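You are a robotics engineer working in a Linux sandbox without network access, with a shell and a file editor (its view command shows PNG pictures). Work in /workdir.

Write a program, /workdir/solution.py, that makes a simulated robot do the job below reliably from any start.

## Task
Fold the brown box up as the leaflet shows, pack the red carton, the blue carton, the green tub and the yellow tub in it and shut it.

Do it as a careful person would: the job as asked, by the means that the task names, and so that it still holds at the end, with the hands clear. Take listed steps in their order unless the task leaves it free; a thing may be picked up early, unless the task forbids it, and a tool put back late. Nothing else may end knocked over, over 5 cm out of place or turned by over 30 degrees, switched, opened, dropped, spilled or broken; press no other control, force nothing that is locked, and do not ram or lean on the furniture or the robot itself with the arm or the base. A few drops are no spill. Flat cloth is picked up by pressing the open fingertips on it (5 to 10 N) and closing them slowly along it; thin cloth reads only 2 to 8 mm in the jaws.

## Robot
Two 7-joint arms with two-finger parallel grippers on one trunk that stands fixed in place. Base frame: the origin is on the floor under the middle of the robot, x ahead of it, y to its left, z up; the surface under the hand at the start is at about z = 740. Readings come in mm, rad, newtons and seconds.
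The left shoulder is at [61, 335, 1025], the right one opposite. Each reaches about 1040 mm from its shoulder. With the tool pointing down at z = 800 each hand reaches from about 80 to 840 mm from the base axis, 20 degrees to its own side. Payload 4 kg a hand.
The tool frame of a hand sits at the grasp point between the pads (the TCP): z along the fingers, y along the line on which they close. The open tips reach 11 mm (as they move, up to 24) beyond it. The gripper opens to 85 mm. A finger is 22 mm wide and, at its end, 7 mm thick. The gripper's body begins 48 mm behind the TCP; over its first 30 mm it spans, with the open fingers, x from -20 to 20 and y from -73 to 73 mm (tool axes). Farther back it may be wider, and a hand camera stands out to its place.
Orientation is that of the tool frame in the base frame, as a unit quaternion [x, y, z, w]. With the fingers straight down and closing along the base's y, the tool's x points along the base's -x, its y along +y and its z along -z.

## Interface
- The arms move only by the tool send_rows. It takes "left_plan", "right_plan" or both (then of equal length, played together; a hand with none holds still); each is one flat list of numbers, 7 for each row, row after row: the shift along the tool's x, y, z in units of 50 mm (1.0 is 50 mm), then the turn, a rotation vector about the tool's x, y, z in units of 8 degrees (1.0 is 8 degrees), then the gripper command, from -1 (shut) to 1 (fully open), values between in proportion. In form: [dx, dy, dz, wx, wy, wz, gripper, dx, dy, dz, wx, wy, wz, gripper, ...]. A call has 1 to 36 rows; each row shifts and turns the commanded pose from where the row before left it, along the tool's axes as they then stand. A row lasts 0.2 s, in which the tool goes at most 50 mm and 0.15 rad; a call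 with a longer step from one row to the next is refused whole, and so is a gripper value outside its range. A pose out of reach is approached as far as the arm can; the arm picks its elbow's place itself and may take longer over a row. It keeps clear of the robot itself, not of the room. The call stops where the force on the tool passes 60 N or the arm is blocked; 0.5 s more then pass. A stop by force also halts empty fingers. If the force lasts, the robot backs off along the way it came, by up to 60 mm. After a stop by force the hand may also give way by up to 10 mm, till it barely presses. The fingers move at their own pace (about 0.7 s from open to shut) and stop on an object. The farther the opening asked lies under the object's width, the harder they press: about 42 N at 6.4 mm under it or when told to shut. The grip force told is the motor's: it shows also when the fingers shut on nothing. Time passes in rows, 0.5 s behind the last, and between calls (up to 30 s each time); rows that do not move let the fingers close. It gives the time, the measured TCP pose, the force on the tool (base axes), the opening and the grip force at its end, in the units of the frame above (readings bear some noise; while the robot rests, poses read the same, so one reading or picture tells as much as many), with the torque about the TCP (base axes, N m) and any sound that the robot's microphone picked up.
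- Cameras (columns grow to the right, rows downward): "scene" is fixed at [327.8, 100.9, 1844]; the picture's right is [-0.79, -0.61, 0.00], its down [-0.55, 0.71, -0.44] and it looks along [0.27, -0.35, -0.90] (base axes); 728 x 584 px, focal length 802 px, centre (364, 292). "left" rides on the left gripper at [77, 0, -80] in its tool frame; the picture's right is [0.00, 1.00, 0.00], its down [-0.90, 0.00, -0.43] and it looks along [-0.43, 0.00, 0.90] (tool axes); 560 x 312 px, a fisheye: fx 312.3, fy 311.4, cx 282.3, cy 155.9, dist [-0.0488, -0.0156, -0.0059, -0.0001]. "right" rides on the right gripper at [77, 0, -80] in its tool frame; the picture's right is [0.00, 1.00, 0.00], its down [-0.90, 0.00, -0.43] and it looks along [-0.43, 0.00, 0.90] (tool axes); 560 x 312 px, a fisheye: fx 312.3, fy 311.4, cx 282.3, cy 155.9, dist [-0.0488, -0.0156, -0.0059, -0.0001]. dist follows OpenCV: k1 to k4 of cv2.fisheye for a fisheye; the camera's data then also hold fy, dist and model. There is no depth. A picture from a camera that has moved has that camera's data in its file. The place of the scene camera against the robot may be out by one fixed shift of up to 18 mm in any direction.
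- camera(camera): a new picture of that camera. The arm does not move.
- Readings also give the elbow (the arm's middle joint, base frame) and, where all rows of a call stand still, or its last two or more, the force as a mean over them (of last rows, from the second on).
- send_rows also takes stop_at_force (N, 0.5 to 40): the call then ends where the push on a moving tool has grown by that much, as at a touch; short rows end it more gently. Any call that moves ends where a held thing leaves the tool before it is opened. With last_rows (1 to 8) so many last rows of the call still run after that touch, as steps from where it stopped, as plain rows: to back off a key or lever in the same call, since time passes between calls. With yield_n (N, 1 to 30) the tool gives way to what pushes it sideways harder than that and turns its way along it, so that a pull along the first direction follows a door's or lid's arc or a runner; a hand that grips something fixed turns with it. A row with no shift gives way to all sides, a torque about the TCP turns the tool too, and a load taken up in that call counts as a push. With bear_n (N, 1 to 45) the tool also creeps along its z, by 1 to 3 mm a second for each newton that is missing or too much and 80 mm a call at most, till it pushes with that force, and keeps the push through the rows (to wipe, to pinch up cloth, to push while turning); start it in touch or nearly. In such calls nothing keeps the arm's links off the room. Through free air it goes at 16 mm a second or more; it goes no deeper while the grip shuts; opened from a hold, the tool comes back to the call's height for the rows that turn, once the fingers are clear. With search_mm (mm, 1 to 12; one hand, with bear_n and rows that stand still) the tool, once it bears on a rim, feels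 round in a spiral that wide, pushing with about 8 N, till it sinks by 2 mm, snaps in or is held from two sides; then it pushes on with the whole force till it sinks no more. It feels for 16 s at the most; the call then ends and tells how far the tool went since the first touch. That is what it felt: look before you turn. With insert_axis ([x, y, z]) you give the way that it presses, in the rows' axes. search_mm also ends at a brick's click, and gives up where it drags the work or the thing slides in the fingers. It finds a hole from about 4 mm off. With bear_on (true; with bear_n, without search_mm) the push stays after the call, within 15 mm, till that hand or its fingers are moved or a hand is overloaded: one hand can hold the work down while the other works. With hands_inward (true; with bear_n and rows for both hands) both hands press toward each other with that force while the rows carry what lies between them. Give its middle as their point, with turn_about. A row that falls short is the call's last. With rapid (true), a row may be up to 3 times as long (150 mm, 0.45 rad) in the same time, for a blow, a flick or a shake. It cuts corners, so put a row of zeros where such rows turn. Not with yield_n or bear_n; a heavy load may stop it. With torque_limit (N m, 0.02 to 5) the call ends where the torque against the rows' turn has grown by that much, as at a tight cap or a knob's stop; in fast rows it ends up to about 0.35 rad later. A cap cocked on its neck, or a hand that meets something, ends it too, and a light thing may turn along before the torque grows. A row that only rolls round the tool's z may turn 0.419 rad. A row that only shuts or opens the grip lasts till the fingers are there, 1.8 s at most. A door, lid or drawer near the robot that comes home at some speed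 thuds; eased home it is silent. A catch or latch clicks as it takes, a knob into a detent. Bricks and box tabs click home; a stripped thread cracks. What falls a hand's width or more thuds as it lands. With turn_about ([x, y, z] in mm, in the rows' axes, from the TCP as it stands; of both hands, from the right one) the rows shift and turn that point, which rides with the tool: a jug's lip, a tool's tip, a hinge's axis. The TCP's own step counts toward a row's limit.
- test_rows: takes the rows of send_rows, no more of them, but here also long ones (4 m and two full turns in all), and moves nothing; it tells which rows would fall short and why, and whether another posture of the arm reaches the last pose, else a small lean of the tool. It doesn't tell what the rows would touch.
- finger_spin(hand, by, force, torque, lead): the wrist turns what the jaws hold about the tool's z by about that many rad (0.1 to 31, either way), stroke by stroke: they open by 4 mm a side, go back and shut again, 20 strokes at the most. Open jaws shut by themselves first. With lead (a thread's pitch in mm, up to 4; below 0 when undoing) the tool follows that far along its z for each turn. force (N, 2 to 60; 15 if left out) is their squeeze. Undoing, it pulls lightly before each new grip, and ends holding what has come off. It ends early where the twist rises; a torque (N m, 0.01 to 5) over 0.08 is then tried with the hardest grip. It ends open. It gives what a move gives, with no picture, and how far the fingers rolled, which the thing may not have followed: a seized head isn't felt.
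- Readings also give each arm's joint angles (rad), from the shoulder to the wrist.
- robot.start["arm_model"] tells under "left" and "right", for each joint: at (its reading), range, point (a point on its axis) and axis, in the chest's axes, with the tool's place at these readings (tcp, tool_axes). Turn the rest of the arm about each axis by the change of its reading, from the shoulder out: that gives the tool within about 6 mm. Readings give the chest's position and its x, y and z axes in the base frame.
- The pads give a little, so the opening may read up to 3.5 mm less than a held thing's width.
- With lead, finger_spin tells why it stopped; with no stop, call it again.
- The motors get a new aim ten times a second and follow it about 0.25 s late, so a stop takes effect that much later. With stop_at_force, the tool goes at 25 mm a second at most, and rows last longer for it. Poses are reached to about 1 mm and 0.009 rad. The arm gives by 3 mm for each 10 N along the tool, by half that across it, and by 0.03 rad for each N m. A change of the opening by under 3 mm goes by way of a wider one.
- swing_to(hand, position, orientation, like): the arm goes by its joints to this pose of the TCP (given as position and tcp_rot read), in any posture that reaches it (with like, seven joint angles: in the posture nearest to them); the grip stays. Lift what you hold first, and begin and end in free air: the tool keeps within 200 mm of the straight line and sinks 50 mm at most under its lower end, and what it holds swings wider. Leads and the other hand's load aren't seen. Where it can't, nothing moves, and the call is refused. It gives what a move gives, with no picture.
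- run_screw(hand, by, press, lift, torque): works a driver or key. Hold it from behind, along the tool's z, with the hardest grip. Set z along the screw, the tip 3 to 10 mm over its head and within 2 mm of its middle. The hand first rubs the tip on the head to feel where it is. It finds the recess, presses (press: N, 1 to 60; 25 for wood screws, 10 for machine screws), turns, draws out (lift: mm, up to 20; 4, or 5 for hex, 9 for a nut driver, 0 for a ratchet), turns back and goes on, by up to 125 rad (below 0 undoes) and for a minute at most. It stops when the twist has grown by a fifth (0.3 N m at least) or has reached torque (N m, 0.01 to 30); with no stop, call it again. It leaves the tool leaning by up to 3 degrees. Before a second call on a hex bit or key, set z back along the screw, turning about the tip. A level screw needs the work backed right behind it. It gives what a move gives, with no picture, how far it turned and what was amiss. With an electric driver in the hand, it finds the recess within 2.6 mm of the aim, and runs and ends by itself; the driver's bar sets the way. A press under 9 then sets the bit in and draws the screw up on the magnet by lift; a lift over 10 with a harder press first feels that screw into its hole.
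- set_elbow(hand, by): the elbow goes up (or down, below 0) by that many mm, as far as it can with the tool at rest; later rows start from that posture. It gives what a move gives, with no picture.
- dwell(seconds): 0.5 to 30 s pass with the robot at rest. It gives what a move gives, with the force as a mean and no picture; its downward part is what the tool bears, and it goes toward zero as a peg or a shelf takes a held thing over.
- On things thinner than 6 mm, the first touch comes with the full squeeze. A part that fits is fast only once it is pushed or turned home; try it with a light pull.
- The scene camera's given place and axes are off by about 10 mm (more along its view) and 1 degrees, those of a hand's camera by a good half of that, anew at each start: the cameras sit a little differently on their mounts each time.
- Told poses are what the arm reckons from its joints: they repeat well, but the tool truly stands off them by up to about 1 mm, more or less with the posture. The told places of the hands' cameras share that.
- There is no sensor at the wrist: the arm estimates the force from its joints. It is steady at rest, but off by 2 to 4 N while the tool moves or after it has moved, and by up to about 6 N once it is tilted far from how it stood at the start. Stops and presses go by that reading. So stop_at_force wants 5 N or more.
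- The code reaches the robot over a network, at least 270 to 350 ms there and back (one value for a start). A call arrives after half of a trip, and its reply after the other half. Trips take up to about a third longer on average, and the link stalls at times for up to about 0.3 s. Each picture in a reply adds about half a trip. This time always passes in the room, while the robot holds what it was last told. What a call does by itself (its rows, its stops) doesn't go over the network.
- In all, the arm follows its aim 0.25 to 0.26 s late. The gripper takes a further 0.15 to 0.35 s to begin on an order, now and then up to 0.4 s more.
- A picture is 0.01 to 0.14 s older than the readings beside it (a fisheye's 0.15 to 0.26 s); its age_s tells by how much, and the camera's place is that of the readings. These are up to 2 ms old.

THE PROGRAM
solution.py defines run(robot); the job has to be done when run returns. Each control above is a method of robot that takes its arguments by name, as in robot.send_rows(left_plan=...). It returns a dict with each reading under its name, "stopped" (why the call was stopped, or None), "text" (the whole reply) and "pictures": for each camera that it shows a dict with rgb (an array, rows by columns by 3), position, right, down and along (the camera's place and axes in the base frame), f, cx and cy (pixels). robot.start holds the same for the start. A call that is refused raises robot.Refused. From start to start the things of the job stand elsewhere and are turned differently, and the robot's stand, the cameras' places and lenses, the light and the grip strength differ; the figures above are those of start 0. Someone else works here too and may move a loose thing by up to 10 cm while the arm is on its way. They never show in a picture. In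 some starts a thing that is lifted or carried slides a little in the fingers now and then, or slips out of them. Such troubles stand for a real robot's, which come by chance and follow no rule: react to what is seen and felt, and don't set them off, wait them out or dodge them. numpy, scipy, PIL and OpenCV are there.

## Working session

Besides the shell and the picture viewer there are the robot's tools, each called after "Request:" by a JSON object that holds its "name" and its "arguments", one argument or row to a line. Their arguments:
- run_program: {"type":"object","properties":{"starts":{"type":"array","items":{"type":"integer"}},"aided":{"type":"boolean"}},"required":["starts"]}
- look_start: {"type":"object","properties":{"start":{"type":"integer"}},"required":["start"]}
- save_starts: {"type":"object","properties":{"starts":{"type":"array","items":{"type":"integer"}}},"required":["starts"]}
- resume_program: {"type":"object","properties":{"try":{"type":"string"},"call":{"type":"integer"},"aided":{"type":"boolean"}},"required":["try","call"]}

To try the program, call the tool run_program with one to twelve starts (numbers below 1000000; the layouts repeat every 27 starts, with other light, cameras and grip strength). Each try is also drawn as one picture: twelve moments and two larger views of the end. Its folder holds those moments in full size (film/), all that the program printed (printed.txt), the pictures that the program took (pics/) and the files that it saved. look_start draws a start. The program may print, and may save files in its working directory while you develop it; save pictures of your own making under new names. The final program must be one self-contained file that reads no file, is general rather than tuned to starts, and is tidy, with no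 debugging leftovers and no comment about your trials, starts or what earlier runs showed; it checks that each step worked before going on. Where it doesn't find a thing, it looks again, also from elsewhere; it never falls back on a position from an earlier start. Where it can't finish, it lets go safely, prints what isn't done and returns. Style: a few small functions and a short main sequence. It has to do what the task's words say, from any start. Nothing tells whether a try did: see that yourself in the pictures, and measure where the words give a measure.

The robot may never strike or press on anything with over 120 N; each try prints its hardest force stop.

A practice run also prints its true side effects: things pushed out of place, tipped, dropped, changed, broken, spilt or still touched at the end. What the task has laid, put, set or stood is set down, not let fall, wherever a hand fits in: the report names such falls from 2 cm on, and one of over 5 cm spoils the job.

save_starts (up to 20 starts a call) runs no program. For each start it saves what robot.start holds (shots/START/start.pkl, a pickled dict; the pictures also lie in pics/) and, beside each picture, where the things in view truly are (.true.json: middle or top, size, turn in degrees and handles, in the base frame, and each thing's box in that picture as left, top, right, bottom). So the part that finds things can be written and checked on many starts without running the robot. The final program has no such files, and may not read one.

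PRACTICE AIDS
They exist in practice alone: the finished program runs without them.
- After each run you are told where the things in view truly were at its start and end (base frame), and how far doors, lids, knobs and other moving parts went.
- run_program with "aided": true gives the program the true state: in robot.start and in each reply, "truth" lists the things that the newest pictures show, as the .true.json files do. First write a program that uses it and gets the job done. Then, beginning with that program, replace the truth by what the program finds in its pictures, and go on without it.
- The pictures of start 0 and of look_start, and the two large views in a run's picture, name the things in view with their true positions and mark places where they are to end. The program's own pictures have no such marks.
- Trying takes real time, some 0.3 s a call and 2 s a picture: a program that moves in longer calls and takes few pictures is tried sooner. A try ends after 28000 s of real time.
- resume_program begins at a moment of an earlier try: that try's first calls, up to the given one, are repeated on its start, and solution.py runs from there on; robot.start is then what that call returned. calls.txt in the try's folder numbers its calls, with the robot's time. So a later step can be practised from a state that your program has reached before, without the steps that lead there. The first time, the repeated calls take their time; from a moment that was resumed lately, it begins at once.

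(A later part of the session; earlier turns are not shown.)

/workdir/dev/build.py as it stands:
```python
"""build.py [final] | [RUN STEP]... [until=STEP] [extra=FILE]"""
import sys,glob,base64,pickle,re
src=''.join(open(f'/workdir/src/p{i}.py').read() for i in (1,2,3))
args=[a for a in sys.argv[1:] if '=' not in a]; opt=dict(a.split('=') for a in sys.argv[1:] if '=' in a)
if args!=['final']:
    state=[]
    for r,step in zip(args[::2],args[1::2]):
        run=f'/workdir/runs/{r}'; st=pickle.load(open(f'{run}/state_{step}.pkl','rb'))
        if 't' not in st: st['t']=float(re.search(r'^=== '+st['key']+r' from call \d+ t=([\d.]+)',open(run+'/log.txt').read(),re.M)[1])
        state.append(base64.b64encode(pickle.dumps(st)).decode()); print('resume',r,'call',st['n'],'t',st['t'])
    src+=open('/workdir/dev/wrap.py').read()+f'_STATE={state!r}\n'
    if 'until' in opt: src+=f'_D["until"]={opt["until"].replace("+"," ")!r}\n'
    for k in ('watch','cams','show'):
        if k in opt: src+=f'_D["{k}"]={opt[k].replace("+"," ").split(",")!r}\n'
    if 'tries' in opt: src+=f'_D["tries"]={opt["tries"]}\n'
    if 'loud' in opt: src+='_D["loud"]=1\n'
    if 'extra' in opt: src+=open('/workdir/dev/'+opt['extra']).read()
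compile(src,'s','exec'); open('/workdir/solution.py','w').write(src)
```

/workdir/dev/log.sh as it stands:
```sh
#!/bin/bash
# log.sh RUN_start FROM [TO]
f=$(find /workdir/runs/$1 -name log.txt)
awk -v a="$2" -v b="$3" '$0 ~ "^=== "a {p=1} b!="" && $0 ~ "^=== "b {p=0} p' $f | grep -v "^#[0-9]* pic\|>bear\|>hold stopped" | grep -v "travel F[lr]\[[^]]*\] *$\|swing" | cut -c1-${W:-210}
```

```bash
cd /workdir; for s in 1 2 3 4 5 6 8 9 11 15; do echo "-- $s"; sh dev/log.sh 062_start$s "fold_ears right" "lock_front" | grep "fit" | awk '{print $4,$6,$7,$10,$8,$9,$11,$12}' | cut -c1-150; done; cat runs/062_start2/printed.txt | tail -5
```

```text
-- 1
464.2,-149.4,266.7 -1.8,-0.4,-0.3 ls=93/94 rs=93/94 lfe=-43/-44 lbe=-42/-44 rfe=-43/-44 rbe=-41/-44
448.5,-145.0,260.6 -2.5,-0.0,-0.4 ls=93/94 rs=90/94 lfe=-43/-44 lbe=-42/-44 rfe=-45/-44 rbe=85/5
444.4,-144.3,256.5 -2.6,-0.3,-0.5 ls=93/94 rs=90/94 lfe=-43/-44 lbe=-42/-44 rfe=-42/-43 rbe=85/5
441.2,-142.1,253.0 -2.8,-0.1,0.0 ls=93/94 rs=90/90 lfe=-43/-44 lbe=-42/-44 rfe=-42/-43 rbe=85/5
442.8,-143.4,252.9 -2.2,-0.4,-0.1 ls=93/94 rs=90/89 lfe=-43/-44 lbe=-42/-44 rfe=-39/-43 rbe=85/87
444.8,-144.0,252.9 -2.2,0.0,-0.1 ls=93/94 rs=90/90 lfe=-43/-44 lbe=-42/-44 rfe=85/84 rbe=84/87
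448.2,-145.5,253.1 0.2,-0.5,0.1 ls=93/94 rs=90/90 lfe=-43 lbe=-42/-44 rfe=84/84 rbe=87/87
448.4,-145.4,253.2 0.4,-0.4,0.2 ls=90/89 rs=90/90 lfe=-45 lbe=85/85 rfe=84/84 rbe=87/87
449.0,-145.5,253.1 1.0,-0.5,0.1 ls=90/89 rs=90/90 lfe=85/84 lbe=84/85 rfe=84/84 rbe=87/87
448.8,-144.9,253.0 0.8,0.1,-0.0 front=3/-0 lbe=78/85 ls=90/89 lfe=84/84 rs=90/90 rfe=84/84
448.7,-147.9,254.4 0.7,0.1,0.4 front=46/46 lbe=78/85 ls=90/88 lfe=84/85 rs=90/88 rfe=84/85
-- 2
505.8,-161.9,-87.9 -2.2,1.1,-0.9 ls=93/94 rs=92/94 lfe=-44/-44 lbe=-42/-44 rfe=-44/-44 rbe=-41/-44
506.3,-162.6,-87.8 -1.7,0.4,-0.8 ls=93/94 rs=90/88 lfe=-44/-44 lbe=-42/-44 rfe=-45/-44 rbe=85/86
506.1,-162.8,-87.9 -1.9,1.2,-0.9 ls=93/94 rs=90/90 lfe=-44/-44 lbe=-42/-44 rfe=85/82 rbe=84/86
508.2,-162.8,-87.0 -0.8,0.2,0.0 ls=93/94 rs=90/90 lfe=-44 lbe=-42/-44 rfe=81/82 rbe=84/86
508.5,-163.3,-87.0 -0.5,-0.3,0.0 ls=90/88 rs=90/90 lfe=-45 lbe=85/86 rfe=81/82 rbe=84/86
509.1,-162.9,-87.0 0.1,1.1,-0.0 ls=90/89 rs=90/90 lfe=85/84 lbe=84/86 rfe=81/82 rbe=84/86
508.3,-162.9,-87.0 -0.7,1.1,-0.0 ls=90/89 rs=90/90 lfe=84/84 lbe=87/86 rfe=81/82 rbe=84/86
507.9,-165.5,-85.9 -1.1,0.5,0.1 front=48/45 lbe=87/86 ls=90/88 lfe=84/84 rs=90/87 rfe=81/84
-- 3
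459.2,-156.1,-89.3 -1.8,0.9,-0.3 ls=93/94 rs=93/94 lfe=-43/-44 lbe=-42/-44 rfe=-44/-44 rbe=-41/-44
445.8,-151.4,-93.3 -2.2,0.6,-0.3 ls=93/94 rs=93/84 lfe=-43/-44 lbe=-42/-44 rfe=-42 rbe=-45/5
447.0,-151.3,-93.5 -2.0,0.7,-0.5 ls=93/94 rs=93/84 lfe=-43/-44 lbe=-42/-44 rfe=-42/-44 rbe=-45/5
446.6,-151.6,-93.5 -2.4,0.4,-0.5 ls=93/94 rs=90/89 lfe=-43/-44 lbe=-42/-44 rfe=-57/-44 rbe=85/86
446.8,-151.7,-93.5 -2.2,0.3,-0.5 ls=93/94 rs=90/90 lfe=-43/-44 lbe=-42/-44 rfe=85/82 rbe=81/86
448.6,-152.3,-92.5 -0.4,-0.3,0.5 ls=93/94 rs=90/90 lfe=-43 lbe=-42/-44 rfe=81/82 rbe=81/86
447.6,-154.7,-92.5 -0.4,0.3,0.5 ls=90/87 rs=90/90 lfe=-45 lbe=85/86 rfe=81/82 rbe=81/86
447.9,-154.4,-92.5 -0.1,-0.4,0.5 ls=90/89 rs=90/90 lfe=85/83 lbe=84/86 rfe=81/82 rbe=81/86
447.9,-154.1,-92.6 -0.1,-0.1,0.4 front=2/0 lbe=87/86 ls=90/89 lfe=84/83 rs=90/90 rfe=81/82
449.0,-156.2,-91.2 1.0,0.8,0.8 front=45/45 lbe=87/86 ls=90/87 lfe=84/84 rs=90/87 rfe=81/84
-- 4
513.7,-161.5,-88.8 -1.3,0.5,0.2 ls=93/94 rs=93/94 lfe=-43/-44 lbe=-42/-44 rfe=-43/-44 rbe=-41/-44
514.2,-161.3,-88.9 -0.8,0.7,0.1 ls=93/94 rs=90/89 lfe=-43/-44 lbe=-42/-44 rfe=-45/-44 rbe=85/85
514.5,-160.9,-88.8 -0.5,1.1,0.2 ls=93/94 rs=90/89 lfe=-43/-44 lbe=-42/-44 rfe=85/84 rbe=84/85
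515.3,-161.4,-88.2 0.3,0.6,0.8 ls=93/94 rs=90/89 lfe=-43 lbe=-42/-44 rfe=84/84 rbe=84/85
515.0,-161.6,-88.2 -1.0,0.4,0.8 ls=90/88 rs=90/89 lfe=-45 lbe=85/86 rfe=84/84 rbe=84/85
515.5,-161.4,-88.3 -0.5,-0.4,0.7 ls=90/89 rs=90/89 lfe=85/82 lbe=84/86 rfe=84/84 rbe=84/85
514.6,-159.9,-88.3 -1.4,1.1,0.7 ls=90/89 rs=90/89 lfe=84/82 lbe=84/86 rfe=84/84 rbe=84/85
514.5,-162.9,-86.9 -1.5,1.1,1.1 front=47/44 lbe=84/86 ls=90/87 lfe=84/83 rs=90/88 rfe=84/84
-- 5
504.9,-155.1,-88.9 -2.1,-0.1,0.1 ls=93/94 rs=93/94 lfe=-44/-44 lbe=-42/-44 rfe=-44/-44 rbe=-41/-44
504.7,-155.0,-88.8 -2.3,-0.0,0.2 ls=93/94 rs=90/88 lfe=-44/-44 lbe=-42/-44 rfe=-45/-44 rbe=85/86
504.4,-155.6,-88.8 -3.6,-0.6,0.2 ls=93/94 rs=90/90 lfe=-44/-44 lbe=-42/-44 rfe=85/84 rbe=84/86
507.3,-155.9,-88.9 -0.7,-0.9,0.1 ls=93/94 rs=90/90 lfe=-44 lbe=-42/-44 rfe=81/84 rbe=84/86
507.7,-155.7,-88.9 -0.3,-0.7,0.1 ls=90/88 rs=90/90 lfe=-42 lbe=85/86 rfe=81/84 rbe=84/86
507.4,-155.4,-88.9 -0.6,-0.4,0.1 ls=90/90 rs=90/90 lfe=85/84 lbe=84/86 rfe=81/84 rbe=84/86
507.2,-155.2,-88.9 -0.8,-0.2,0.1 ls=90/90 rs=90/90 lfe=81/84 lbe=81/86 rfe=81/84 rbe=84/86
506.3,-157.6,-87.8 -1.7,0.4,0.2 front=45/43 lbe=81/86 ls=90/88 lfe=81/84 rs=90/88 rfe=81/84
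-- 6
464.3,-163.2,-89.6 -1.7,-2.2,-0.6 ls=93/94 rs=92/94 lfe=-43/-44 lbe=-42/-44 rfe=-44/-44 rbe=-40/-44
464.8,-163.5,-89.5 -1.2,-1.5,-0.5 ls=93/94 rs=90/88 lfe=-43/-44 lbe=-42/-44 rfe=-42/-44 rbe=85/88
465.2,-163.6,-89.6 -0.8,-1.6,-0.6 ls=93/94 rs=90/89 lfe=-43/-44 lbe=-42/-44 rfe=85/85 rbe=87/88
464.7,-161.8,-89.5 -1.3,0.2,-0.5 ls=93/94 rs=90/89 lfe=-43 lbe=-42/-44 rfe=84/85 rbe=84/88
462.7,-164.9,-89.1 -2.3,0.1,-0.1 ls=90/88 rs=90/89 lfe=-45 lbe=85/87 rfe=84/85 rbe=84/88
463.4,-164.4,-89.1 -1.6,-0.4,-0.1 ls=90/89 rs=90/89 lfe=85/84 lbe=84/87 rfe=84/85 rbe=84/88
463.8,-164.7,-89.1 -1.2,-0.7,-0.1 ls=90/89 rs=90/89 lfe=84/84 lbe=84/87 rfe=84/85 rbe=84/88
465.1,-166.0,-88.0 -0.9,-0.0,-0.0 front=45/44 lbe=84/87 ls=90/88 lfe=84/84 rs=90/88 rfe=84/85
-- 8
465.9,-162.1,-89.7 0.9,-0.1,0.3 ls=93/94 rs=93/94 lfe=-43/-44 lbe=-42/-44 rfe=-44/-44 rbe=-41/-44
466.5,-162.2,-89.6 1.5,-0.2,0.4 ls=93/94 rs=90/89 lfe=-43/-44 lbe=-42/-44 rfe=-42/-44 rbe=85/84
466.5,-162.0,-89.6 0.5,1.0,0.4 ls=93/94 rs=90/89 lfe=-43/-44 lbe=-42/-44 rfe=85/85 rbe=84/84
464.9,-161.3,-89.8 -1.1,0.7,0.2 ls=93/94 rs=90/89 lfe=-43 lbe=-42/-44 rfe=81/85 rbe=84/84
464.8,-161.3,-89.7 -1.2,1.7,0.3 ls=90/89 rs=90/89 lfe=-45 lbe=85/87 rfe=81/85 rbe=84/84
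465.3,-161.3,-89.8 -0.7,1.7,0.2 ls=90/89 rs=90/89 lfe=85/84 lbe=84/87 rfe=81/85 rbe=84/84
465.5,-161.1,-89.9 -0.5,1.9,0.1 front=2/-0 lbe=87/87 ls=90/89 lfe=84/84 rs=90/89 rfe=81/85
464.7,-162.7,-88.9 -2.3,2.3,0.1 front=14/13 lbe=87/87 ls=90/88 lfe=84/84 rs=90/89 rfe=81/85
464.6,-164.6,-87.7 -1.4,2.4,0.3 front=49/48 lbe=87/87 ls=90/87 lfe=84/85 rs=90/88 rfe=81/86
-- 9
509.6,-153.7,-88.8 0.6,-0.7,0.2 ls=92/94 rs=92/94 lfe=-43/-44 lbe=-42/-44 rfe=-43/-44 rbe=-41/-44
510.0,-153.8,-88.8 1.0,0.2,0.2 ls=92/94 rs=90/89 lfe=-43/-44 lbe=-42/-44 rfe=-45/-44 rbe=85/86
510.0,-154.3,-88.6 1.0,-0.3,0.4 ls=92/94 rs=90/88 lfe=-43/-44 lbe=-42/-44 rfe=85/85 rbe=84/86
509.3,-152.5,-88.3 -0.7,1.5,0.7 ls=92/94 rs=90/88 lfe=-43 lbe=-42/-44 rfe=84/85 rbe=87/86
509.6,-152.1,-88.3 -0.4,1.9,0.7 ls=90/88 rs=90/88 lfe=-45 lbe=85/87 rfe=84/85 rbe=87/86
509.6,-152.2,-88.3 -0.4,1.8,0.7 ls=90/89 rs=90/88 lfe=85/84 lbe=81/87 rfe=84/85 rbe=87/86
509.7,-151.1,-88.3 -0.3,2.9,0.7 front=1/-0 lbe=87/87 ls=90/89 lfe=84/84 rs=90/88 rfe=84/85
509.6,-152.8,-87.5 -0.4,2.2,0.5 front=10/8 lbe=87/87 ls=90/89 lfe=84/84 rs=90/88 rfe=84/85
509.4,-154.8,-86.4 0.4,2.2,0.6 front=49/48 lbe=87/87 ls=90/88 lfe=84/85 rs=90/88 rfe=84/85
-- 11
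454.4,-155.8,-88.5 0.4,-0.8,0.5 ls=92/94 rs=92/94 lfe=-43/-44 lbe=-42/-44 rfe=-43/-44 rbe=-41/-44
454.4,-156.3,-88.5 0.4,-1.3,0.5 ls=92/94 rs=90/88 lfe=-43/-44 lbe=-42/-44 rfe=-45/-44 rbe=85/86
454.7,-156.3,-88.5 0.7,-1.3,0.5 ls=92/94 rs=90/89 lfe=-43/-44 lbe=-42/-44 rfe=85/86 rbe=84/86
454.7,-154.4,-88.1 -0.3,0.6,0.9 ls=92/94 rs=90/89 lfe=-43 lbe=-42/-44 rfe=84/86 rbe=84/86
454.6,-153.6,-88.1 -0.4,1.4,0.9 ls=90/89 rs=90/89 lfe=-45 lbe=85/87 rfe=84/86 rbe=84/86
454.7,-153.4,-88.1 -0.3,1.6,0.9 ls=90/89 rs=90/89 lfe=85/84 lbe=87/87 rfe=84/86 rbe=84/86
454.4,-153.0,-88.1 -0.6,2.0,0.9 ls=90/89 rs=90/89 lfe=84/84 lbe=81/87 rfe=84/86 rbe=84/86
454.6,-155.2,-86.9 -0.4,1.8,0.1 front=45/43 lbe=81/87 ls=90/88 lfe=84/84 rs=90/88 rfe=84/86
-- 15
457.8,-159.3,-87.9 -3.2,-1.3,0.1 ls=92/94 rs=92/94 lfe=-44/-44 lbe=-41/-44 rfe=-43/-44 rbe=-41/-44
457.8,-159.6,-87.8 -3.2,-1.6,0.2 ls=92/94 rs=90/89 lfe=-44/-44 lbe=-41/-44 rfe=-45/-44 rbe=85/86
457.9,-159.6,-87.8 -3.1,-1.6,0.2 ls=92/94 rs=90/88 lfe=-44/-44 lbe=-41/-44 rfe=85/85 rbe=84/86
461.4,-158.0,-87.7 0.4,-0.0,0.3 ls=92/94 rs=90/88 lfe=-44 lbe=-41/-44 rfe=81/85 rbe=84/86
461.8,-158.1,-87.7 0.8,-0.1,0.3 ls=90/88 rs=90/88 lfe=-45 lbe=85/86 rfe=81/85 rbe=84/86
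461.9,-158.0,-87.7 0.9,-0.0,0.3 ls=90/89 rs=90/88 lfe=85/84 lbe=84/86 rfe=81/85 rbe=84/86
461.1,-157.0,-87.7 0.1,1.0,0.3 ls=90/89 rs=90/88 lfe=84/84 lbe=84/86 rfe=81/85 rbe=84/86
460.5,-159.6,-86.5 -0.5,0.4,0.5 front=48/44 lbe=84/86 ls=90/88 lfe=84/85 rs=90/88 rfe=81/85
put_aside red carton: a finger landed on something at the red carton
put_aside red carton: stopped in row 12 (right hand): the held thing left the tool; the commanded pose is now the measured one
pack blue carton: stopped in row 16 (right hand): the held thing left the tool; the commanded pose is now the measured one
The box is folded, packed and shut.
end t= 825.1 calls 335
```

```bash
cd /workdir; cat > dev/x_side.py <<'EOF'

_cr0 = crease
def crease(job, hand, name, along, length, top, deep=0, wait=3):
    return _cr0(job, hand, name, along, length, top, deep, {"left": 12, "right": 18}[hand])
EOF
python3 dev/build.py 062_start1 fold_side_left extra=x_side.py until=raise_front
```

```text
resume 062_start1 call 87 t 218.0
```

Request:
{"name": "resume_program", "arguments": {
  "try": "062_start1",
  "call": 87,
  "aided": true
}}

```text
start 1: the program ran to its end; ended at 398 s after 67 calls; force stops 0; side effects: ox box is still touched; picture: runs/064_start1/film.png
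truly, at the start (base frame, mm): brown box middle [641.0, -179.0, 741.0], turned 122.0 degrees; red carton middle [507.0, 16.0, 756.0], turned 166.0 degrees; brown box inside top [640.0, -180.0, 743.0], turned 122.0 degrees; blue carton middle [426.0, -79.0, 756.0], turned 149.0 degrees; green tub middle [395.0, -467.0, 756.0], turned -100.0 degrees; yellow tub middle [584.0, -537.0, 756.0], turned -159.0 degrees; brown box right side middle [579.0, -78.0, 741.0], turned to 0.0 degrees (shut 90.0, open 0.0); brown box right back ear middle [491.0, -132.0, 741.0], turned to 0.0 degrees (shut 90.0, open 0.0); brown box right front ear middle [670.0, -22.0, 741.0], turned to -0.0 degrees (shut 90.0, open 0.0); brown box left lid wing middle [524.0, -380.0, 741.0], turned to 0.0 degrees (shut 90.0, open 0.0); brown box back wall middle [553.0, -234.0, 741.0], turned to -0.0 degrees (shut 90.0, open 0.0); brown box front wall middle [730.0, -124.0, 741.0], turned to -0.0 degrees (shut 90.0, open 0.0); brown box right lid wing middle [409.0, -195.0, 741.0], turned to 0.0 degrees (shut 90.0, open 0.0); brown box lid flap middle [388.0, -336.0, 741.0], turned to 0.0 degrees (shut 90.0, open 0.0); brown box wall top middle [752.0, -110.0, 741.0], turned to -0.0 degrees (shut 90.0, open 0.0); brown box inner wall middle [774.0, -97.0, 741.0], turned to 0.0 degrees (shut 90.0, open 0.0)
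truly, at the end (base frame, mm): brown box middle [467.0, -149.0, 741.0], turned -93.0 degrees; red carton middle [462.0, -561.0, 756.0], turned 151.0 degrees; brown box inside top [468.0, -149.0, 743.0], turned -93.0 degrees; blue carton middle [521.0, -660.0, 756.0], turned 145.0 degrees; green tub middle [702.0, -502.0, 756.0], turned -70.0 degrees; yellow tub middle [584.0, -537.0, 756.0], turned -159.0 degrees; brown box right back ear middle [543.0, -224.0, 764.0], turned to 85.4 degrees (shut 90.0, open 0.0); brown box back wall middle [571.0, -154.0, 741.0], turned to 0.3 degrees (shut 90.0, open 0.0); brown box right side middle [462.0, -246.0, 764.0], turned to 88.5 degrees (shut 90.0, open 0.0); brown box left back ear middle [551.0, -80.0, 765.0], turned to 84.7 degrees (shut 90.0, open 0.0); brown box right front ear middle [381.0, -213.0, 765.0], turned to 82.5 degrees (shut 90.0, open 0.0); brown box left side middle [472.0, -51.0, 764.0], turned to 86.9 degrees (shut 90.0, open 0.0); brown box front wall middle [363.0, -144.0, 742.0], turned to -0.0 degrees (shut 90.0, open 0.0); brown box left front ear middle [389.0, -75.0, 766.0], turned to 83.5 degrees (shut 90.0, open 0.0); brown box lid middle [670.0, -159.0, 742.0], turned to -0.2 degrees (shut 90.0, open 0.0); brown box wall top middle [337.0, -142.0, 742.0], turned to 0.7 degrees (shut 90.0, open 0.0)
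truly, parts that move: brown box right side turns from 90 (shut) to 0 (open) degrees: 0 at the start, -0.3 to 161.6 on the way, 88.5 at the end; brown box right back ear turns from 90 (shut) to 0 (open) degrees: 0 at the start, -78.9 to 154.5 on the way, 85.4 at the end; brown box right front ear turns from 90 (shut) to 0 (open) degrees: -0 at the start, -78.9 to 148.3 on the way, 82.5 at the end; brown box left lid wing turns from 90 (shut) to 0 (open) degrees: 0 at the start, 0 to 0.1 on the way, 0.1 at the end; brown box back wall turns from 90 (shut) to 0 (open) degrees: -0 at the start, -0 to 0.3 on the way, 0.3 at the end; brown box front wall turns from 90 (shut) to 0 (open) degrees: -0 at the start, -0 to 0.1 on the way, -0 at the end; brown box right lid wing turns from 90 (shut) to 0 (open) degrees: 0 at the start, 0 to 0.1 on the way, 0.1 at the end; brown box lid flap turns from 90 (shut) to 0 (open) degrees: 0 at the start, 0 to 0.2 on the way, 0.2 at the end
end t= 397.3 calls 154
```

```bash
cd /workdir; grep -v "^#[0-9]* pic" runs/064_start1/log.txt | grep -v "travel\|bear\|hold" | cut -c1-220
```

```text
=== fold_side left from call 87 t=218.4 cpu=1
   fit 0.99 box 464.8,-147.9,267.6 err 0.8,-0.9,0.6 ls=3/0
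#97 t=240.9 fold_side>crease>crease Fr[-2 -1 41] 
#98 t=249.0 fold_side>crease>crease Fl[-1 13  0] Fr[-2 -2 41] 
#99 t=257.0 fold_side>crease>crease Fl[-5 10 30] Fr[-2 -3 40] 
#100 t=260.1 fold_side>crease>crease Fr[-2 -2 41] 
   fit 1.00 box 465.3,-148.8,267.4 err 0.3,-0.8,0.4 ls=89/90 lfe=-41/-42 lbe=-40/-42
=== fold_side right from call 102 t=261.7 cpu=1
   fit 0.99 box 463.2,-149.2,266.9 err -1.8,-0.2,-0.1 ls=89/90 lfe=-41/-42 lbe=-40/-42 rs=8/0 rfe=2/0
#113 t=283.3 fold_side>crease>crease Fl[-4  4 41] 
#114 t=291.4 fold_side>crease>crease Fl[-5  4 41] Fr[  0 -16   1] 
#115 t=299.4 fold_side>crease>crease Fl[-4  2 40] Fr[-5 -6 38] 
#116 t=303.7 fold_side>crease>crease Fl[-2  1 39] 
   fit 0.99 box 463.6,-148.3,266.7 err -2.4,-0.3,-0.3 ls=89/90 lfe=-41/-42 lbe=-40/-42 rs=92/92 rfe=-42/-43 rbe=-40/-43
=== fold_ears right from call 118 t=305.3 cpu=1
   fit 1.00 box 463.5,-148.3,266.8 err -2.5,-0.3,-0.2 ls=89/90 lfe=-41/-42 lbe=-40/-42 rs=92/92 rfe=-42/-43 rbe=-40/-43
   flute right back ear -45 -42.9
   flute right front ear -45 -42.9
#122 t=317.3 fold_ears>sweep_ear Fl[-3  2 42] 
#123 t=318.6 fold_ears>sweep_ear Fl[-3  2 43] 
#124 t=321.4 fold_ears>sweep_ear Fl[-2  3 42] 
   fit 0.99 box 463.9,-148.2,266.7 err -2.1,0.8,-0.3 ls=89/90 lfe=-41/-42 lbe=-40/-42 rs=90/87 rfe=-45/-43 rbe=85/85
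   flute right back ear 84 85.4
   flute right front ear -48 -42.8
#128 t=334.8 fold_ears>sweep_ear Fl[-4  1 41] 
#129 t=336.1 fold_ears>sweep_ear Fl[-4  2 41] 
#130 t=338.8 fold_ears>sweep_ear Fl[-5  3 42] 
   fit 0.99 box 464.3,-149.0,266.8 err -1.7,-0.0,-0.2 ls=89/90 lfe=-41/-42 lbe=-40/-42 rs=90/88 rfe=85/82 rbe=84/85
   flute right back ear 84 85.4
   flute right front ear 81 82.5
=== fold_ears left from call 132 t=342.0 cpu=2
   fit 0.98 box 466.9,-149.4,267.4 err 0.9,-0.4,0.4 ls=89/90 lfe=-41 lbe=-40/-42 rs=90/88 rfe=81/82 rbe=84/85
   flute left back ear -45 -41.6
   flute left front ear -42 None
#144 t=371.2 fold_ears>sweep_ear Fr[-2 -1 41] 
#145 t=372.5 fold_ears>sweep_ear Fr[-1 -1 41] 
#146 t=375.1 fold_ears>sweep_ear Fr[-2 -1 41] 
   fit 0.97 box 467.1,-149.2,267.4 err 1.1,-0.2,0.4 ls=90/87 lfe=-42 lbe=85/85 rs=90/88 rfe=81/82 rbe=84/85
   flute left back ear 84 84.7
   flute left front ear -45 None
#150 t=389.1 fold_ears>sweep_ear Fr[-2 -1 40] 
#151 t=390.5 fold_ears>sweep_ear Fr[-2 -1 40] 
#152 t=393.8 fold_ears>sweep_ear Fr[-3  0 40] 
   fit 0.98 box 467.4,-149.1,267.3 err 0.4,-0.1,0.3 ls=90/87 lfe=85/84 lbe=84/85 rs=90/88 rfe=81/82 rbe=84/85
   flute left back ear 84 84.7
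   flute left front ear 81 83.5
end t= 397.3 calls 154
```

```bash
cd /workdir; sh dev/log.sh 062_start4 "pack green" | cut -c1-200 | head -50; echo; sh dev/log.sh 062_start2 "put_aside red" "place_blank" | cut -c1-200 | head -30;  sh dev/log.sh 062_start2 "pack blue" "pack green" | cut -c1-200 | head -30
```

```text
=== pack green tub from call 243 t=616.7 cpu=7
#244 t=618.5 pack>look_into_box>look>travel stops so far: 1
   fit 0.98 box 520.3,-160.2,-89.9 err -0.7,0.8,0.1 front=90/89 top=90/91 inner=90/88 back=24 lid=17/15 flap=52/52 ls=90/90 lfe=84 lbe=84 lw=99/101 rs=90/90 rfe=84/90 rbe=84 rw=99/101
#246 t=622.8 pack>close_look>look>travel stops so far: 1
   green tub [ 629.  -614.3] yaw -2 miss 0.8 err [-0.   0.7] 2 tilt 0
#248 t=624.8 pack>pick_up>travel stops so far: 1
#249 t=626.1 pack>pick_up stops so far: 1
#250 t=628.0 pack>pick_up stops so far: 1
#251 t=629.7 pack>pick_up stops so far: 1
#252 t=634.3 pack>carry stops so far: 1
#253 t=637.4 pack>carry stops so far: 1
#254 t=640.8 pack>carry stops so far: 1
#255 t=644.2 pack>look_into_box>look>travel stops so far: 1
   fit 0.99 box 520.3,-160.2,-89.9 err -0.7,0.8,0.1 front=90/89 top=90/91 inner=90/88 back=24 lid=17/15 flap=52/52 ls=90/90 lfe=84 lbe=84 lw=99/101 rs=90/90 rfe=84/90 rbe=84 rw=99/101
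   green tub [ 492.7 -114.4] yaw -5 miss 0.3 err [-0.3  2.6] -46 tilt 0
=== pack yellow tub from call 256 t=644.2 cpu=7
#257 t=645.9 pack>look_into_box>look>travel stops so far: 1
   fit 0.99 box 520.3,-160.3,-89.9 err -0.7,0.7,0.1 front=90/89 top=90/91 inner=90/88 back=24 lid=17/15 flap=52/52 ls=90/90 lfe=84 lbe=84 lw=99/101 rs=90/90 rfe=84/90 rbe=84 rw=99/101
#259 t=649.4 pack>close_look>look>travel stops so far: 1
   yellow tub [ 435.3 -527.1] yaw 3 miss 1.1 err [-0.7  0.9] -15 tilt 0
#261 t=652.1 pack>pick_up>travel stops so far: 1
#262 t=653.4 pack>pick_up stops so far: 1
#263 t=655.2 pack>pick_up stops so far: 1
#264 t=657.0 pack>pick_up stops so far: 1
#265 t=660.4 pack>carry stops so far: 1
#266 t=662.5 pack>carry stops so far: 1 stopped in row 6 (right hand): touch
pack yellow tub: the yellow tub met something on its way down
#267 t=663.9 stand_back>stand_back stops so far: 1
#269 t=667.0 stand_back>stand_back stops so far: 1
#270 t=670.0 stand_back>stand_back stops so far: 1
#272 t=675.6 stand_back>stand_back stops so far: 1
#273 t=679.0 survey>look>travel stops so far: 1
   fit 0.98 box 529.7,-83.7,-99.1 err -1.3,-0.7,0.9 front=90 top=90/91 inner=90 back=23/25 lid=16/14 flap=52/52 ls=90 lfe=84 lbe=84/86 lw=99/101 rs=90/90 rfe=84/90 rbe=84/85 rw=99/101
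#275 t=682.1 pack>look_into_box>look>travel stops so far: 1
   fit 0.99 box 529.9,-83.1,-99.3 err -1.1,-0.1,0.7 front=90/89 top=90/91 inner=90/88 back=23 lid=16/14 flap=52/52 ls=90 lfe=84 lbe=84 lw=99/101 rs=90/90 rfe=84/90 rbe=84/85 rw=99/101
   yellow tub [ 493.4 -209.2] yaw 177 miss 15.2 err [-0.6  7.8] -68 tilt 0
#277 t=686.3 pack>close_look>look>travel stops so far: 1
   yellow tub [ 494.6 -215.4] yaw 1 miss 0.8 err [0.6 1.6] -64 tilt 0
#279 t=688.2 pack>pick_up>travel stops so far: 1
#280 t=689.4 pack>pick_up Fr[-1  4  6] stops so far: 1
#281 t=691.8 pack>pick_up Fr[-1  5  5] stops so far: 1 stopped in row 6 (right hand): touch
pack yellow tub: a finger landed on something at the yellow tub
#282 t=693.2 stand_back>stand_back Fr[-1  4  4] stops so far: 1
#284 t=695.5 stand_back>stand_back stops so far: 1
#285 t=698.8 stand_back>stand_back stops so far: 1
#287 t=703.4 stand_back>stand_back stops so far: 1
#288 t=706.6 survey>look>travel stops so far: 1
   fit 0.99 box 528.1,-83.5,-97.2 err 0.1,-0.5,0.8 front=90 top=90/91 inner=90 back=23/25 lid=16/14 flap=52/52 ls=90/90 lfe=84 lbe=84/86 lw=99/101 rs=90/91 rfe=84 rbe=84/85 rw=99/101
#290 t=708.8 pack>look_into_box>look>travel stops so far: 1
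   fit 0.99 box 528.3,-82.8,-97.2 err 0.3,0.2,0.8 front=90/89 top=90/91 inner=90/88 back=23 lid=16/14 flap=52/52 ls=90 lfe=84 lbe=84 lw=99/101 rs=90/91 rfe=84/90 rbe=84/85 rw=99/101

=== put_aside red carton from call 20 t=44.8 cpu=2
   red carton [471.5 -15.6] yaw 96 miss 1.8 err [-2.5  0.4] -2 tilt 0
#25 t=54.7 put_aside>move_aside>pick_up stopped in row 5 (right hand): touch
put_aside red carton: a finger landed on something at the red carton
   fit 0.99 box 614.8,-239.5,-69.2 err -3.2,2.5,-0.2
   red carton [479.7  64.5] yaw 99 miss 3.3 err [-2.3  1.5] -0 tilt 0
   red carton [478.6  63.9] yaw 99 miss 2.0 err [-3.4  0.9] -0 tilt 0
#42 t=86.9 put_aside>move_aside>carry er[-88 254  -1] stopped in row 12 (right hand): the held thing left the tool; the commanded pose is now the measured one
put_aside red carton: stopped in row 12 (right hand): the held thing left the tool; the commanded pose is now the measured one
   fit 1.00 box 614.4,-239.3,-69.3 err -3.6,2.7,-0.3
   red carton [512.6 -29.8] yaw 98 miss 3.3 err [-1.4  3.2] 3 tilt 0
   red carton [511.8 -31.8] yaw 96 miss 1.6 err [-2.2  1.2] 1 tilt 0
#61 t=125.6 put_aside>move_aside>carry er[-1 -2 -3] 
   red carton [ 651.6 -439. ] yaw 79 miss 1.1 err [-1.4  2. ] 0 tilt 0
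=== put_aside blue carton from call 63 t=128.7 cpu=3
   blue carton [718.1  52.6] yaw -42 miss 1.0 err [-1.9  0.6] -1 tilt 0
#70 t=146.8 put_aside>move_aside>carry er[0 2 2] 
#72 t=153.3 put_aside>move_aside>carry er[-1 -2 -3] 
   blue carton [ 469.2 -580. ] yaw 59 miss 1.5 err [-1.8  1. ] -1 tilt 0
=== pack blue carton from call 250 t=630.1 cpu=7
   fit 0.98 box 503.4,-160.4,-89.3 err -2.6,1.6,-0.3 front=90/89 top=90/90 inner=90/89 back=21 lid=21/17 flap=52/53 ls=90/90 lfe=84 lbe=87 lw=99/101 rs=90/90 rfe=81/90 rbe=84 rw=99/101
   blue carton [ 469.7 -580.3] yaw 59 miss 1.5 err [-1.3  0.7] -1 tilt 0
#259 t=648.5 pack>carry er[  1 -42   0] stopped in row 16 (right hand): the held thing left the tool; the commanded pose is now the measured one
pack blue carton: stopped in row 16 (right hand): the held thing left the tool; the commanded pose is now the measured one
   fit 1.00 box 502.9,-159.9,-89.3 err -3.1,2.1,-0.3 front=90 top=90/90 inner=90 back=21/25 lid=20/17 flap=52/53 ls=90/90 lfe=84 lbe=87/86 lw=99/101 rs=90/90 rfe=81 rbe=84/86 rw=99/101
   fit 0.99 box 503.4,-160.2,-89.4 err -2.6,1.8,-0.4 front=90/89 top=90/90 inner=90/89 back=21 lid=20/17 flap=52/53 ls=90 lfe=84 lbe=87 lw=99/101 rs=90/90 rfe=81/90 rbe=84/86 rw=99/101
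   blue carton [ 524.  -358.3] yaw 85 miss 3.9 err [-4.   0.7] -1 tilt 0
   blue carton [ 525.8 -358.4] yaw 85 miss 1.5 err [-2.2  0.6] -1 tilt 0
   fit 0.98 box 503.3,-160.2,-89.3 err -2.7,1.8,-0.3 front=90/89 top=90/90 inner=90/89 back=21 lid=20/17 flap=52/53 ls=90 lfe=84 lbe=87 lw=99/101 rs=90/90 rfe=81/90 rbe=84/86 rw=99/101
   blue carton [ 533.3 -197.6] yaw 92 miss 0.8 err [-1.7  2.4] 1 tilt 0
```

```bash
cd /workdir; for s in 1 2 3 5 6 8 9 11 15; do echo "-- $s"; W=260 sh dev/log.sh 062_start$s "shut" | grep "tuck_flap\|^shut" | sed 's/stops so far: [0-9]//; s/; the commanded.*//' | tail -3; done
```

```text
-- 1
#316 t=843.5 shut>tuck_flap Fr[-1 -1 10] 
#317 t=845.6 shut>tuck_flap Fr[ 4 -3 11] er[ 8 -1  7] 
-- 2
#319 t=793.2 shut>tuck_flap Fr[-5  0 11] 
#320 t=795.8 shut>tuck_flap Fr[ 5  1 12] er[8 0 8] 
-- 3
#291 t=765.5 shut>tuck_flap Fr[-4 -1 10] , the hardest at 60 N
#292 t=767.2 shut>tuck_flap Fr[ 5  1 10] er[8 1 6] , the hardest at 60 N
#293 t=769.9 shut>tuck_flap , the hardest at 60 N
-- 5
#274 t=693.8 shut>tuck_flap Fl[ 5  4 -1] Fr[-5 -1 11] 
#275 t=695.7 shut>tuck_flap er[2 0 3] stopped in row 4 (right hand): the held thing left the tool
shut : stopped in row 4 (right hand): the held thing left the tool
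-- 6
#278 t=711.0 shut>tuck_flap Fr[-2  2  7] 
#279 t=712.9 shut>tuck_flap er[ 3 -1  2] stopped in row 4 (right hand): the held thing left the tool
shut : stopped in row 4 (right hand): the held thing left the tool
-- 8
#273 t=695.3 shut>tuck_flap Fl[7 2 0] Fr[-3 -2 12] 
#274 t=697.6 shut>tuck_flap stopped in row 4 (right hand): the held thing left the tool
shut : stopped in row 4 (right hand): the held thing left the tool
-- 9
#294 t=791.2 shut>tuck_flap Fr[-3  1  6] 
#295 t=793.1 shut>tuck_flap er[ 2 -2  1] stopped in row 4 (right hand): the held thing left the tool
shut : stopped in row 4 (right hand): the held thing left the tool
-- 11
#281 t=718.0 shut>tuck_flap Fr[-2  1  9] 
#282 t=719.8 shut>tuck_flap Fr[5 0 8] er[7 1 5] 
-- 15
#277 t=727.1 shut>tuck_flap Fr[-1  0  8] 
#278 t=728.8 shut>tuck_flap er[3 0 3] 
```

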